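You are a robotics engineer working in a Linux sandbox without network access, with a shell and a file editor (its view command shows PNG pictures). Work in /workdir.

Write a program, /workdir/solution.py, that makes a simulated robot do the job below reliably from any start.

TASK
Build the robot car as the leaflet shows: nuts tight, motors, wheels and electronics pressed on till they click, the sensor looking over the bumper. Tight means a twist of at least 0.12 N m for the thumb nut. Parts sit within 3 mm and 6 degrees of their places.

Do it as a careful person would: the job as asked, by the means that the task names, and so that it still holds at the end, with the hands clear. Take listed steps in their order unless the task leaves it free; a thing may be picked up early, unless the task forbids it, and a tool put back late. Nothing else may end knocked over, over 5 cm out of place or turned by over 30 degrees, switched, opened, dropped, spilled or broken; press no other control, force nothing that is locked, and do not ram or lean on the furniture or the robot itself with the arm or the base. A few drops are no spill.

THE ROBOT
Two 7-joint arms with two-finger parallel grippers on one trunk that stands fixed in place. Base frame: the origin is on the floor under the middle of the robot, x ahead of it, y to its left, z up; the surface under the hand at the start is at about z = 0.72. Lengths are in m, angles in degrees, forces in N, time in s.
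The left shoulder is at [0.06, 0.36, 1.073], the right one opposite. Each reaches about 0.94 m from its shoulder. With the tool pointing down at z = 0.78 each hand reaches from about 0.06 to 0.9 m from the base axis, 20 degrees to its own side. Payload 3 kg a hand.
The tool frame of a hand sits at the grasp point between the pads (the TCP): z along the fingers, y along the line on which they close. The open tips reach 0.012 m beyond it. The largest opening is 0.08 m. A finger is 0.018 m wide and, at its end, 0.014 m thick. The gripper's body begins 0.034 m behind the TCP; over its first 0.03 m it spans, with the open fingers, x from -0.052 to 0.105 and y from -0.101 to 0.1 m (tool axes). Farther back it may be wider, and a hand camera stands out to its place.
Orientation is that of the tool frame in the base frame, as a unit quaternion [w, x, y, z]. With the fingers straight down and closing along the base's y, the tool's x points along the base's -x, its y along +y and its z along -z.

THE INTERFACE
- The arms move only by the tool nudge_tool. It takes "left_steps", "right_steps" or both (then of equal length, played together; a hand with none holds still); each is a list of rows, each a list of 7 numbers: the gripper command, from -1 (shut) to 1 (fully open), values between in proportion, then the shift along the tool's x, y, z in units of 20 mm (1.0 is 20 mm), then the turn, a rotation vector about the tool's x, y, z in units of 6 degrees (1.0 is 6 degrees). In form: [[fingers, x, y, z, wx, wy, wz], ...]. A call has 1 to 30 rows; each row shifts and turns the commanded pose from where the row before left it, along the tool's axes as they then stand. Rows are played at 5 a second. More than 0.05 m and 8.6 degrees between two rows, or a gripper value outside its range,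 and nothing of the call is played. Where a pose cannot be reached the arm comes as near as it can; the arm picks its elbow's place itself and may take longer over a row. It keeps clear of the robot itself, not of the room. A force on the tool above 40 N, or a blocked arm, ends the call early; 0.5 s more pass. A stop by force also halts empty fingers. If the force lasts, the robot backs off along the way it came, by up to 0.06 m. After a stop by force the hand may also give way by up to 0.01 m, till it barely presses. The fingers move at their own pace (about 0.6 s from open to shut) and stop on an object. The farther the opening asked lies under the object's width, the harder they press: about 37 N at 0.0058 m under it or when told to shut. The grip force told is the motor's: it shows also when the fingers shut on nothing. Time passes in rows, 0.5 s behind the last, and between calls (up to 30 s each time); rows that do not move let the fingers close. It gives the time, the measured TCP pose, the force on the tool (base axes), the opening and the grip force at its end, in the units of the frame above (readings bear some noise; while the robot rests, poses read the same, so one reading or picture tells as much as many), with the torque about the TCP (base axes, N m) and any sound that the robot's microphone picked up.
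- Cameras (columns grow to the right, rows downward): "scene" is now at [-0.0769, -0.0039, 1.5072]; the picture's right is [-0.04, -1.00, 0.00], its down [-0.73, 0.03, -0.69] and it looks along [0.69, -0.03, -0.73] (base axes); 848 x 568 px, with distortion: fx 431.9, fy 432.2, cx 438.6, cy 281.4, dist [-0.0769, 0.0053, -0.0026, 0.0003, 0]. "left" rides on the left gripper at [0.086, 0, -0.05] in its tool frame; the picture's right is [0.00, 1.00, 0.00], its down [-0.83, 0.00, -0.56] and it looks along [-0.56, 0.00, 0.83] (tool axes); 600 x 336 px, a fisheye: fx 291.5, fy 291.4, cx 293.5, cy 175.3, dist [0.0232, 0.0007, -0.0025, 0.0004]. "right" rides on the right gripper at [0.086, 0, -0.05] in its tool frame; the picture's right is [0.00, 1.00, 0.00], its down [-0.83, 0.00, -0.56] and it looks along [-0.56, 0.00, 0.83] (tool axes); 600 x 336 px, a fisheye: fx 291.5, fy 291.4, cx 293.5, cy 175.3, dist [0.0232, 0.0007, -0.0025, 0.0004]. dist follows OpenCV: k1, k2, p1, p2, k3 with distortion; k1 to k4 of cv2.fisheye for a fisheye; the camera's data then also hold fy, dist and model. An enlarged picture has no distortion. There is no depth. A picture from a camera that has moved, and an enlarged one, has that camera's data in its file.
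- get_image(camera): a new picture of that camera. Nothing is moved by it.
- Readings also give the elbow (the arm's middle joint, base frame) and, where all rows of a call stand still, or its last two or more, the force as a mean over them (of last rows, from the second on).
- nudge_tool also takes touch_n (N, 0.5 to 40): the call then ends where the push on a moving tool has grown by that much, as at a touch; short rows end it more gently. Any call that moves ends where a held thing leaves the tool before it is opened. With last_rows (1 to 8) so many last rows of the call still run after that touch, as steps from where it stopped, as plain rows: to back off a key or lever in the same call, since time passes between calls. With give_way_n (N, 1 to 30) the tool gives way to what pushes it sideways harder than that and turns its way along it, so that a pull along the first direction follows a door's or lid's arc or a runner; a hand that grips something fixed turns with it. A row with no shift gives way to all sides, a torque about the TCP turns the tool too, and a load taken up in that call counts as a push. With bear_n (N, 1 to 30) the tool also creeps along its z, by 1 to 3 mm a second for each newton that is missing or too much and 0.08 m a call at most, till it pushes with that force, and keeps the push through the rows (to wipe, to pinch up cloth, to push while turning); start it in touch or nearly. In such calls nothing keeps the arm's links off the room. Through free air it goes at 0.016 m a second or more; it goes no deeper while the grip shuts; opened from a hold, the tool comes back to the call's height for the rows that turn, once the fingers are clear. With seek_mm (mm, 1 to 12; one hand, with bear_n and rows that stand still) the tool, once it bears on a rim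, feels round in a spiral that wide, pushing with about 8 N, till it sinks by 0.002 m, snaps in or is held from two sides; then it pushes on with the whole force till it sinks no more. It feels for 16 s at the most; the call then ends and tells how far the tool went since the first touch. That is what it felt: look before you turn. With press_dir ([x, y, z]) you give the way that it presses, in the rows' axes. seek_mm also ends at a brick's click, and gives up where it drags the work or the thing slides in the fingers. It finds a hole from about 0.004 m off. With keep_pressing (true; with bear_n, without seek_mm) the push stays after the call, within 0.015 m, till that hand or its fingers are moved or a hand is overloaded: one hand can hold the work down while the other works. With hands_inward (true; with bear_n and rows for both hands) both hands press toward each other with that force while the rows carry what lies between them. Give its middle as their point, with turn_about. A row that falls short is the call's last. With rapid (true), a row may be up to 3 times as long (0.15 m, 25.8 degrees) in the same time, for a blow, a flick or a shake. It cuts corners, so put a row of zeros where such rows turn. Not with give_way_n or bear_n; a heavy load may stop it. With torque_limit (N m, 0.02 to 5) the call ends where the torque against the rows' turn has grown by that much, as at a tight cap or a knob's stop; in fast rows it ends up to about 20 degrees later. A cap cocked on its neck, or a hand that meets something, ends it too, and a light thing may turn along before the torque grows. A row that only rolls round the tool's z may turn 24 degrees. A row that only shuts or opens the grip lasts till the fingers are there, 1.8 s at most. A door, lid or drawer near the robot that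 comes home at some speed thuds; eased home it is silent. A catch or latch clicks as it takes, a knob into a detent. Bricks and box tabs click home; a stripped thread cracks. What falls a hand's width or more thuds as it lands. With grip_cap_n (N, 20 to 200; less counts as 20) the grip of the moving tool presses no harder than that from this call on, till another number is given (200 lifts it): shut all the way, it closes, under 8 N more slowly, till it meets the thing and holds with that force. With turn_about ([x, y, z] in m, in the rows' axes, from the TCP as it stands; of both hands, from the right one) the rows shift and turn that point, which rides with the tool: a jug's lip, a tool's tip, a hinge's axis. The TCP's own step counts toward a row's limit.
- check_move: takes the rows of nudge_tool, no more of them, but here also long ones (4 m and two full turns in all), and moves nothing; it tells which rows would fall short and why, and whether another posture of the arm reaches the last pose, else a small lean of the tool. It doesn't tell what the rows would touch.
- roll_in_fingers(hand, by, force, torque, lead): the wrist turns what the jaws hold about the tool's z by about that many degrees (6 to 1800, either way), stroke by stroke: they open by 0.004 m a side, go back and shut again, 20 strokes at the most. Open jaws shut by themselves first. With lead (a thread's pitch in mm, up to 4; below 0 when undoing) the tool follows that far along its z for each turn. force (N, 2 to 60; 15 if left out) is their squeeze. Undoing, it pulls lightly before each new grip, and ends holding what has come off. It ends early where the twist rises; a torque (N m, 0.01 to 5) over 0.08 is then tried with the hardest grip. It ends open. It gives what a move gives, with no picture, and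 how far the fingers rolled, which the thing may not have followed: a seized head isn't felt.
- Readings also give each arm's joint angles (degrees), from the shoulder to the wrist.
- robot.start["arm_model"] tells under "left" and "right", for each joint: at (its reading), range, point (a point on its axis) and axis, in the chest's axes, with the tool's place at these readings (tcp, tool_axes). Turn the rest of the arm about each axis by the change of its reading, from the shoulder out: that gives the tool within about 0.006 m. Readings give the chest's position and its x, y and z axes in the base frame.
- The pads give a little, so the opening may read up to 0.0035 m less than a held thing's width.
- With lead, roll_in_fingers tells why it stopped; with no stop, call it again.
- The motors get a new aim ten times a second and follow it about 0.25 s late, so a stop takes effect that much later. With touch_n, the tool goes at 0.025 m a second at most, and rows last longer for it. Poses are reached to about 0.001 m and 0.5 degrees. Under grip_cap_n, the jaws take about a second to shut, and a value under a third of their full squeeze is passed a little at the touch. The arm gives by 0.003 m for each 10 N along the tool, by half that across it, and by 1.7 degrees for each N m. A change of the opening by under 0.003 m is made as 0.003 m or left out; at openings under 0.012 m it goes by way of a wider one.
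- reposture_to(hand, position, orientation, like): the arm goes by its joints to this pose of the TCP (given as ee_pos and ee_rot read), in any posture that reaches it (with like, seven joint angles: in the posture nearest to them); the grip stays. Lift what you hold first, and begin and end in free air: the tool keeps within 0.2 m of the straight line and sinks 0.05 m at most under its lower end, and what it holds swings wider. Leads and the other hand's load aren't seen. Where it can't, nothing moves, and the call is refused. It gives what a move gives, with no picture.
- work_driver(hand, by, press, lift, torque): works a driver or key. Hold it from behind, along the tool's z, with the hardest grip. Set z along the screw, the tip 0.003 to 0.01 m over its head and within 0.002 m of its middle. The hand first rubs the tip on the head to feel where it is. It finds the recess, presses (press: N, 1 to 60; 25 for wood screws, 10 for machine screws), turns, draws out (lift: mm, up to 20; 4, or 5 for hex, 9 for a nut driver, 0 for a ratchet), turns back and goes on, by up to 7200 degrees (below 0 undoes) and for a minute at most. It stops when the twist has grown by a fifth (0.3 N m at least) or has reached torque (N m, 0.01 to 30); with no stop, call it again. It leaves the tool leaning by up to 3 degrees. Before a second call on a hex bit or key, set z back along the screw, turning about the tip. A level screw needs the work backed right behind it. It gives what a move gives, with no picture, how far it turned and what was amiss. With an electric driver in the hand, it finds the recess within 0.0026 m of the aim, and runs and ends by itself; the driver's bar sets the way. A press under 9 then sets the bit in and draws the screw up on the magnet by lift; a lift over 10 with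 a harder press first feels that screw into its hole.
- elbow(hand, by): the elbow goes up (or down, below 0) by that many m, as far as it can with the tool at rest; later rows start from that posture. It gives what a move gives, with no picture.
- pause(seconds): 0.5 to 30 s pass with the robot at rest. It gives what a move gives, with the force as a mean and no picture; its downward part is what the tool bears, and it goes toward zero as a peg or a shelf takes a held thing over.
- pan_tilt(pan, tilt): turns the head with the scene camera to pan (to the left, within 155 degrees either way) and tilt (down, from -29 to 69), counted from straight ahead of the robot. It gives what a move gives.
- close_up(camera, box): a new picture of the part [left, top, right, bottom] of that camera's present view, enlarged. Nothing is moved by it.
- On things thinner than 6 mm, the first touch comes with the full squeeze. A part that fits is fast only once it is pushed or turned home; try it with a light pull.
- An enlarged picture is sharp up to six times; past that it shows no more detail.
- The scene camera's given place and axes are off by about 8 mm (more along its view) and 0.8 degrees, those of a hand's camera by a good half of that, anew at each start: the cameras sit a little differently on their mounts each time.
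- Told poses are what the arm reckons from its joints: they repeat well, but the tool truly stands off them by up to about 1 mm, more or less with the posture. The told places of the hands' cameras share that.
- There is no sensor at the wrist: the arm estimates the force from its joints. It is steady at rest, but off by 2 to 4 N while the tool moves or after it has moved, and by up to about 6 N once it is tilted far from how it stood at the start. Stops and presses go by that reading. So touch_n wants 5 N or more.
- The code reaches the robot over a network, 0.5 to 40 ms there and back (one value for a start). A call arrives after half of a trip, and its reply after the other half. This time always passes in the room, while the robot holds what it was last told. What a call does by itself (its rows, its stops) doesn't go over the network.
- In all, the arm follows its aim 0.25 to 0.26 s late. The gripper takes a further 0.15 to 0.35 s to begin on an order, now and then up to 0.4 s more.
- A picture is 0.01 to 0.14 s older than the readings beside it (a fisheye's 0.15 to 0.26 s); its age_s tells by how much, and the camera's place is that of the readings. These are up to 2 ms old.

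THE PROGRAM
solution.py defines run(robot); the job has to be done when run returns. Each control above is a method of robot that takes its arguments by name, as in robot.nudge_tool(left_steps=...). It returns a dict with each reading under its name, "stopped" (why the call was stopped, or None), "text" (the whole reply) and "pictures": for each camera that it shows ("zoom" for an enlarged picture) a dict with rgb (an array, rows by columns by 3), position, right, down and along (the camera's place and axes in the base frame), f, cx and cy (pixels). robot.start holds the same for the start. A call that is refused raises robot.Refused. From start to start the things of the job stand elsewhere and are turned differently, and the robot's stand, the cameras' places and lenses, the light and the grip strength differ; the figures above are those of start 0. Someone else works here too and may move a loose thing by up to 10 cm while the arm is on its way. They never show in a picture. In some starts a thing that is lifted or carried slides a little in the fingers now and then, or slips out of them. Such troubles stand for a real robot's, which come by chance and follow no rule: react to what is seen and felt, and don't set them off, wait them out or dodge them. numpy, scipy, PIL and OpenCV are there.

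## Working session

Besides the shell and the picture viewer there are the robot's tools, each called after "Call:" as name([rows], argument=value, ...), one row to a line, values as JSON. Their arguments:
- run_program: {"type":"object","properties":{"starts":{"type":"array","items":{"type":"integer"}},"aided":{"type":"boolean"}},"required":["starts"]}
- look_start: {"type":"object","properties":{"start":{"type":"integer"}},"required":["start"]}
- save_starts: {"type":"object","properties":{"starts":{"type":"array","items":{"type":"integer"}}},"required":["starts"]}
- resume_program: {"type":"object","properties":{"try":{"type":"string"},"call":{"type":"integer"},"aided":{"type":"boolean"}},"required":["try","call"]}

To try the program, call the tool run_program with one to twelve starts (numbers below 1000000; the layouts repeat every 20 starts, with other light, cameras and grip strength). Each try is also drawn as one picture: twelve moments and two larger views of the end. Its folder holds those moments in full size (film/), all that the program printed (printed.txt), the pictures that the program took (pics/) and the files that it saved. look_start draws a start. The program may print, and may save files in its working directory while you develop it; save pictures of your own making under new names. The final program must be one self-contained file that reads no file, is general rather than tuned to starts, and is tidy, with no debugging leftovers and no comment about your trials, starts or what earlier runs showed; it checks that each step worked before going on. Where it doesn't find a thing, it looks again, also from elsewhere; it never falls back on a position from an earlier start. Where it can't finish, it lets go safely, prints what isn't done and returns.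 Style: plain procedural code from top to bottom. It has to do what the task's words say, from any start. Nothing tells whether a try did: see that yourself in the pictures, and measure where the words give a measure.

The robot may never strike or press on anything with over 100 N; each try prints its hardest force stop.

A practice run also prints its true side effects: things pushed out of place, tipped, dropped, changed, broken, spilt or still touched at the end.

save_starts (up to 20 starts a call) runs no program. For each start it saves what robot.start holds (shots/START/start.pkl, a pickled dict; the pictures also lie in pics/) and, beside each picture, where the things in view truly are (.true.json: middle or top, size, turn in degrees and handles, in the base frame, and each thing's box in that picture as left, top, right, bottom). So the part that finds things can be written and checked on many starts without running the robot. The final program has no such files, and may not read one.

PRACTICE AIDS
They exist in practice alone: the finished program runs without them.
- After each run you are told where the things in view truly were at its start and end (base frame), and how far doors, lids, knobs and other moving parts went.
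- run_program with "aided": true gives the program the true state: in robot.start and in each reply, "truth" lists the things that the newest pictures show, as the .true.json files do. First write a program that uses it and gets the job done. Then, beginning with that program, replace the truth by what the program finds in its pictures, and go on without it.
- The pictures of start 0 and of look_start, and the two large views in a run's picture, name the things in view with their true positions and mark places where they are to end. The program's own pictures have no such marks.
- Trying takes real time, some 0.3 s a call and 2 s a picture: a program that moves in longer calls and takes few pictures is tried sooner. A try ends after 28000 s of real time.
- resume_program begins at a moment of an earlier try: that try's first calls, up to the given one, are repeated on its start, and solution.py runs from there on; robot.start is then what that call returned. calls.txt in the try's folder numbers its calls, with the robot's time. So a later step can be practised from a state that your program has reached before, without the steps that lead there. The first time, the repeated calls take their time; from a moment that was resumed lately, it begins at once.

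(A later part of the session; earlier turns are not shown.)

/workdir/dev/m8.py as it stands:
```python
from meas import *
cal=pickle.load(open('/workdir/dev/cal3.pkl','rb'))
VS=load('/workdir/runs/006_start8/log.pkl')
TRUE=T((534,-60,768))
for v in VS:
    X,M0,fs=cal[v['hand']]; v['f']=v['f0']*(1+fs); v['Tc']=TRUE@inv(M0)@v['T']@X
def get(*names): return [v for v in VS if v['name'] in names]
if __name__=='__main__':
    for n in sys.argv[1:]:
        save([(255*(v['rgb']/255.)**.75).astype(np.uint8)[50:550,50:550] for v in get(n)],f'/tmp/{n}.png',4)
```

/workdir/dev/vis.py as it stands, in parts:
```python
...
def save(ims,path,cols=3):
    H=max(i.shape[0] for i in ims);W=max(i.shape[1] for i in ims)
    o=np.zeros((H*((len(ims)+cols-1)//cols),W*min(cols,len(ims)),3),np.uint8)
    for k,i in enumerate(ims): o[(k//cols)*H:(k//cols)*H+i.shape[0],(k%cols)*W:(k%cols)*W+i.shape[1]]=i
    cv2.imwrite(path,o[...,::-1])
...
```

View /tmp/wheel.png

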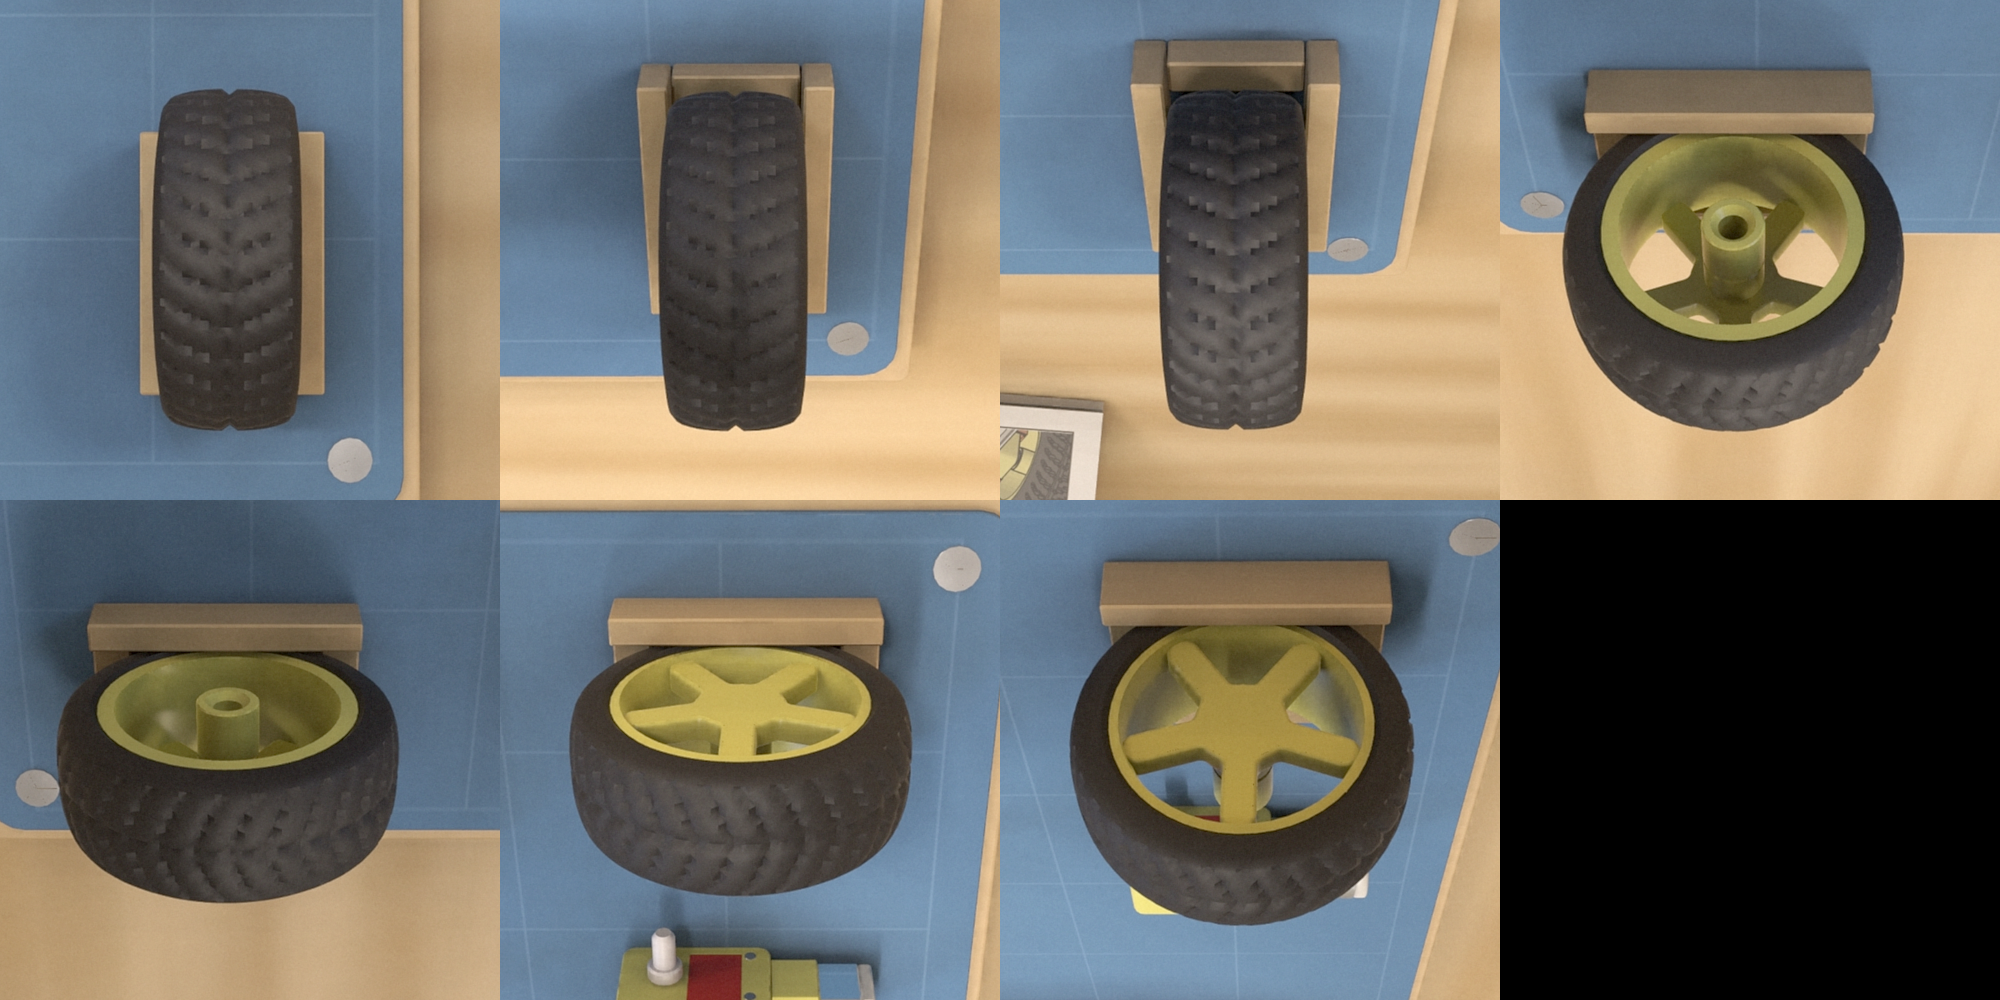

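View /tmp/motor.png

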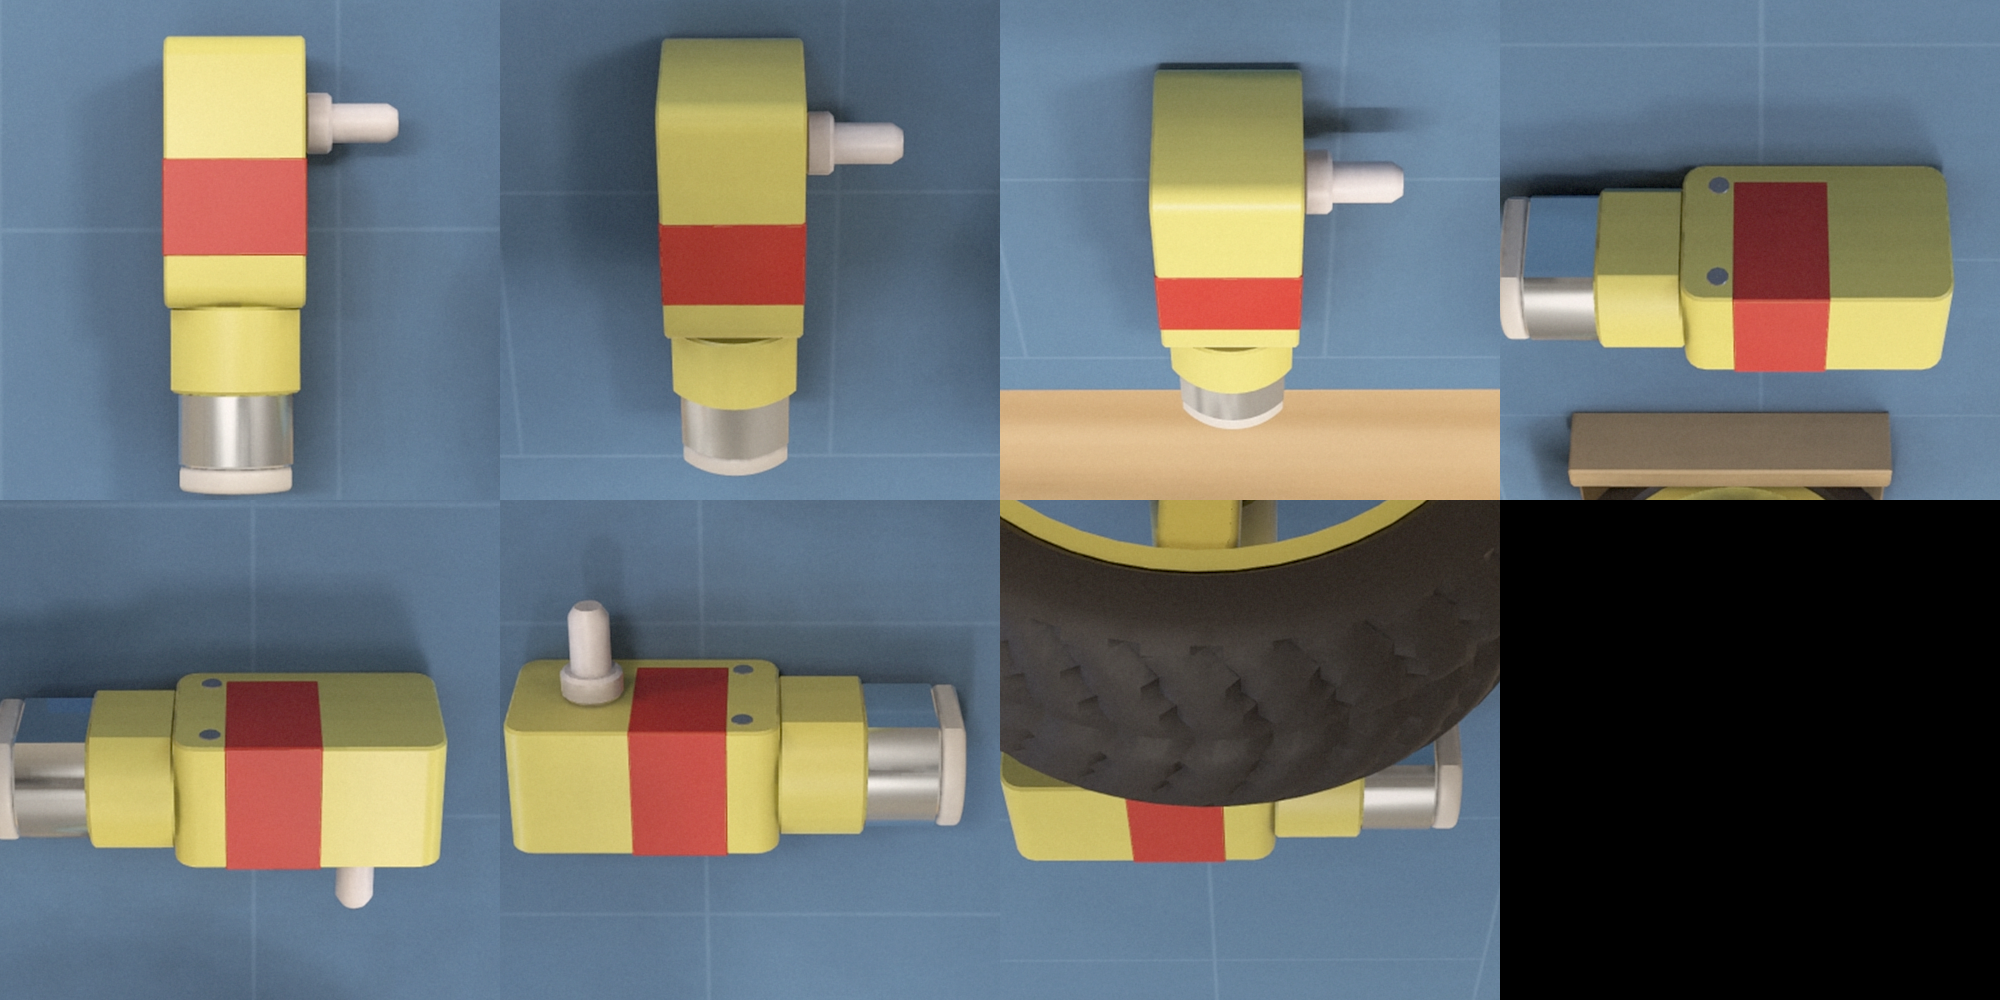

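View /tmp/servo.png

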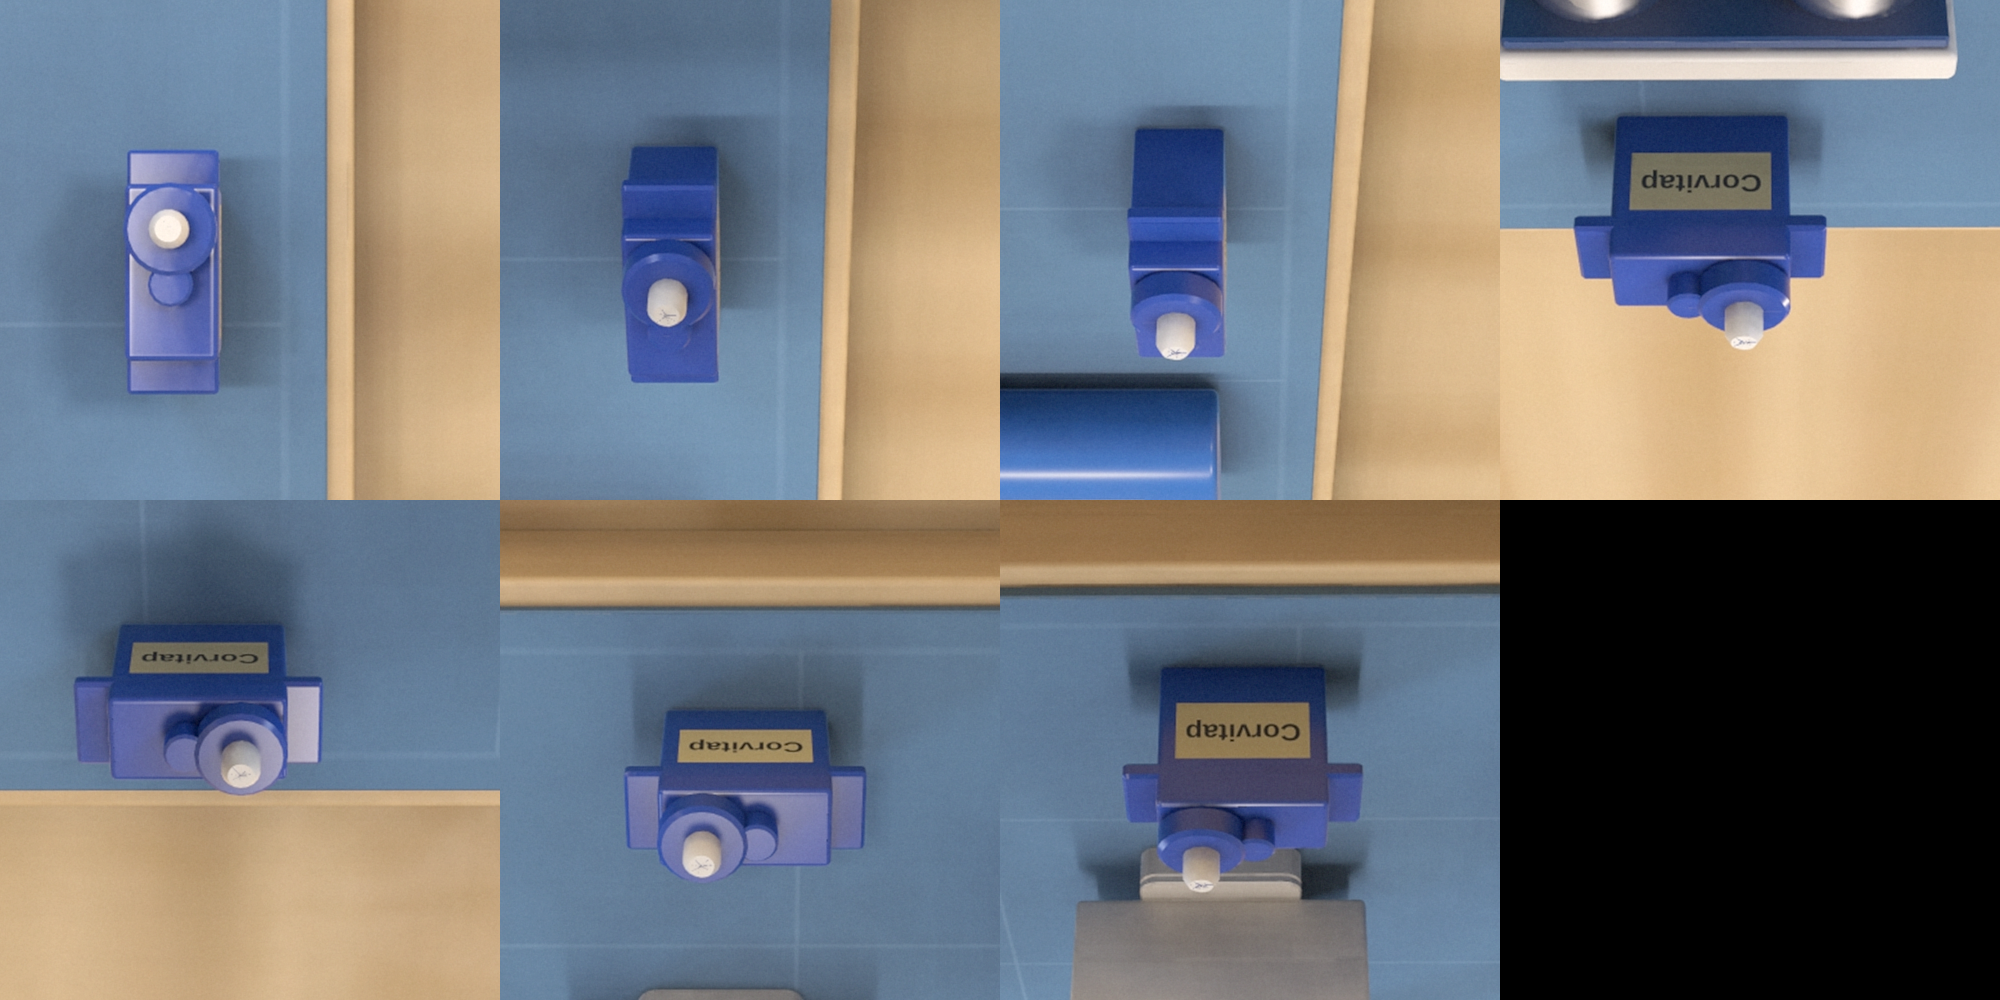

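View /tmp/sensor.png

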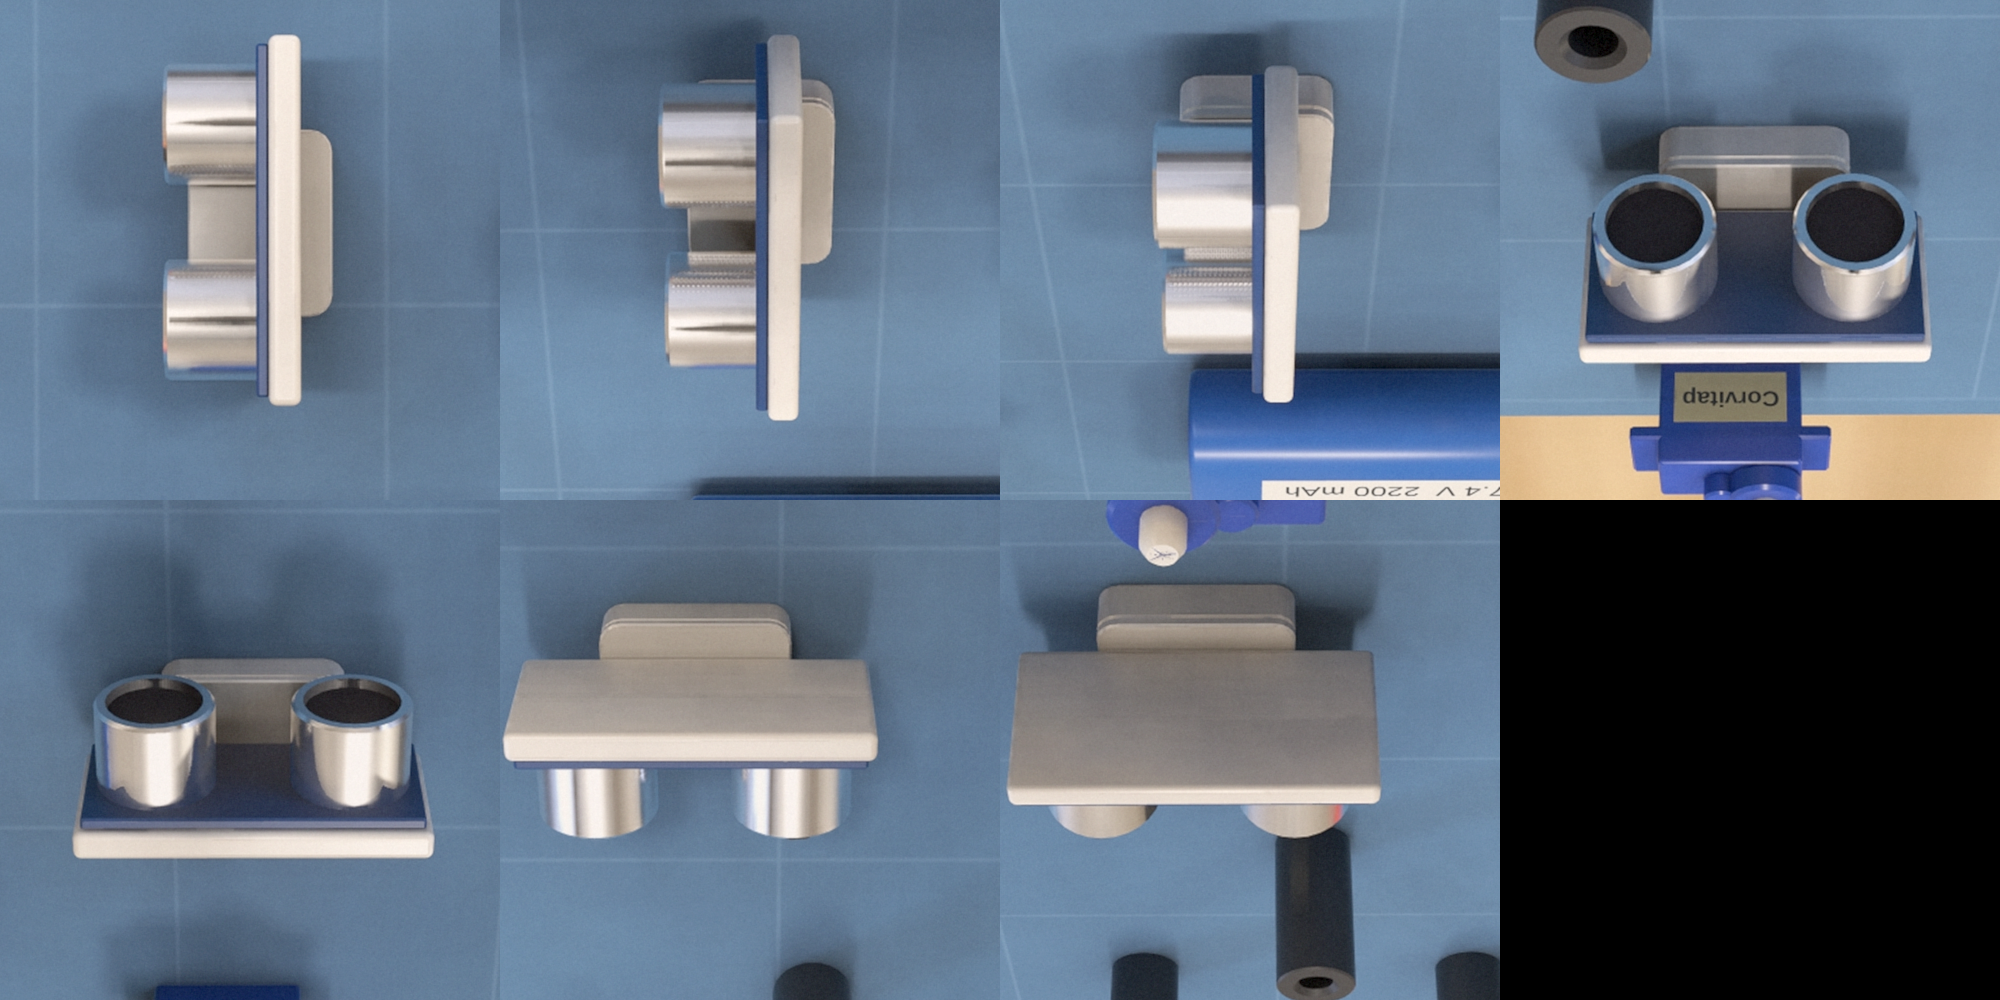

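View /tmp/board.png

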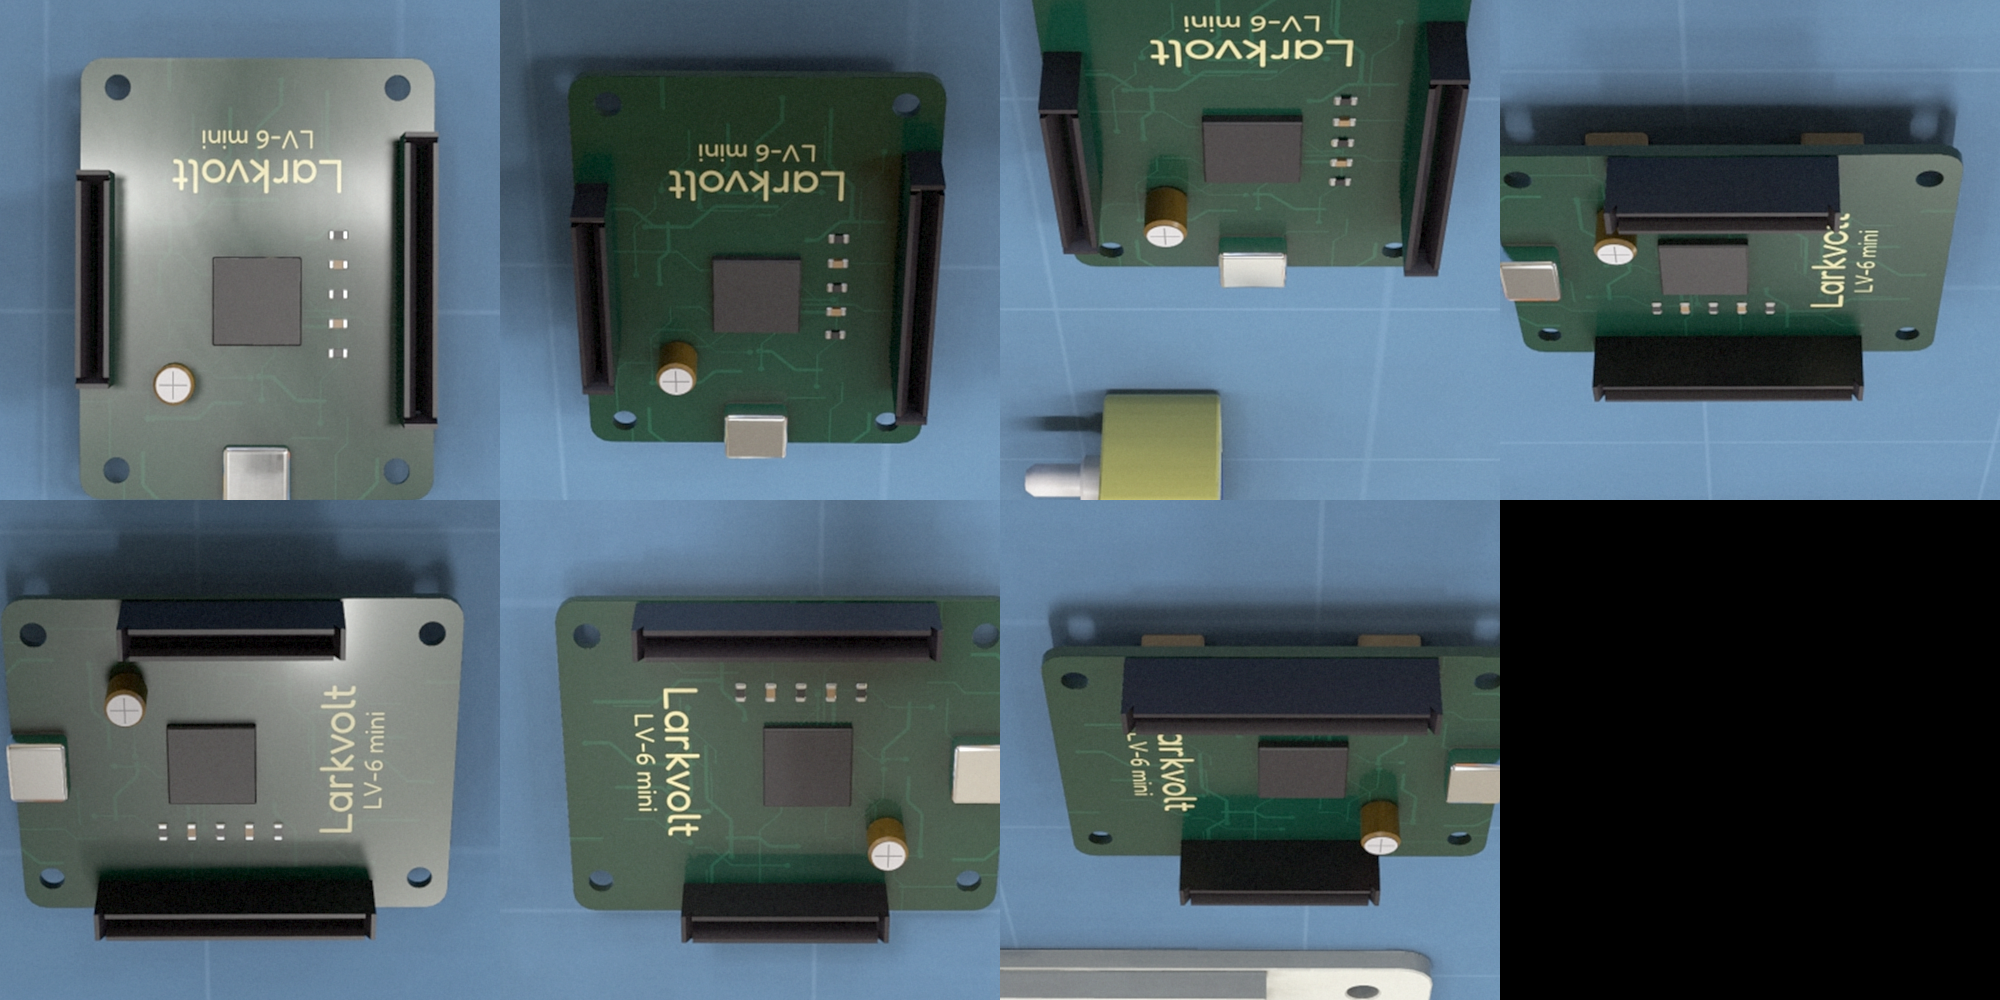

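View /tmp/shield.png

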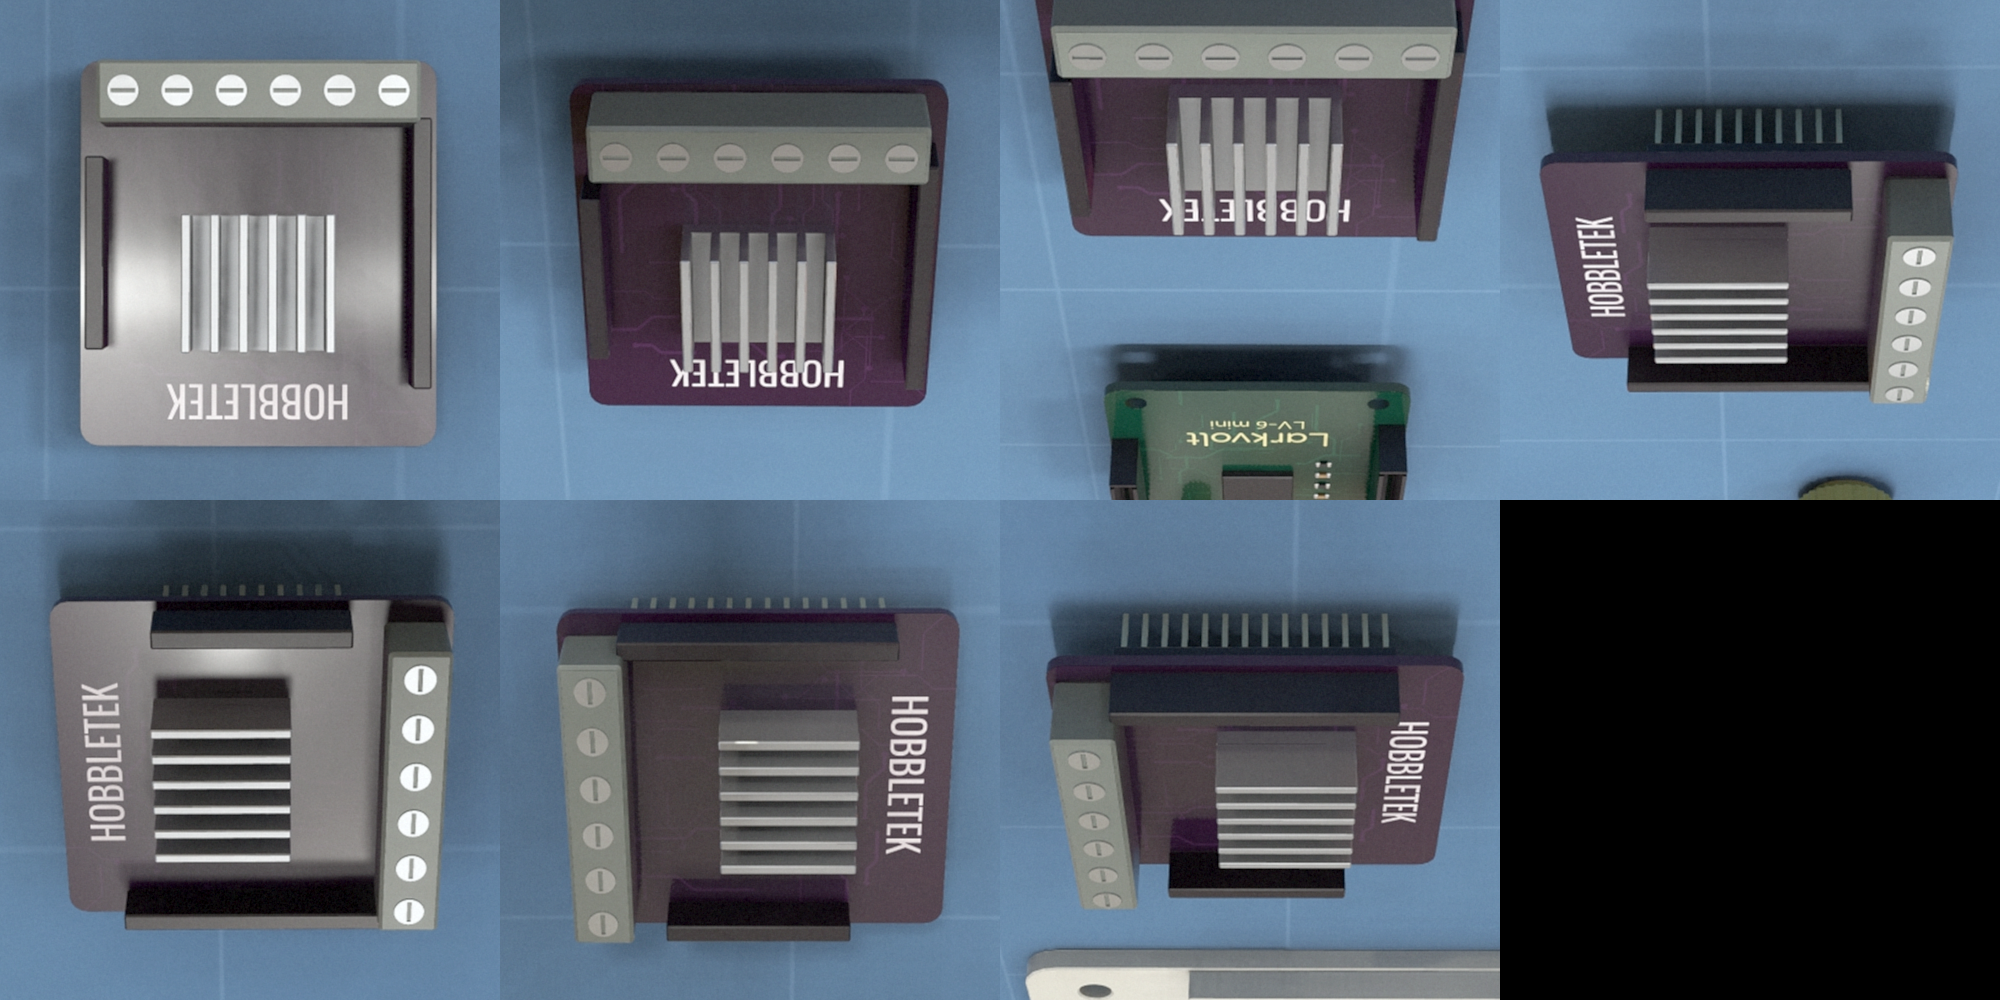

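```bash
cd /workdir/dev; python3 - <<'EOF'
from m8 import *
g=lambda v:(255*(v['rgb']/255.)**.8).astype(np.uint8)
save([g(get('deckF')[i]) for i in (0,4,6)]+[g(get('deckR')[i]) for i in (0,4,6)],'/tmp/a.png',3)
save([g(get('chF')[i]) for i in (0,2,6)]+[g(get('chR')[i]) for i in (0,2,6)],'/tmp/b.png',3)
EOF
```

```text
(no output)
```

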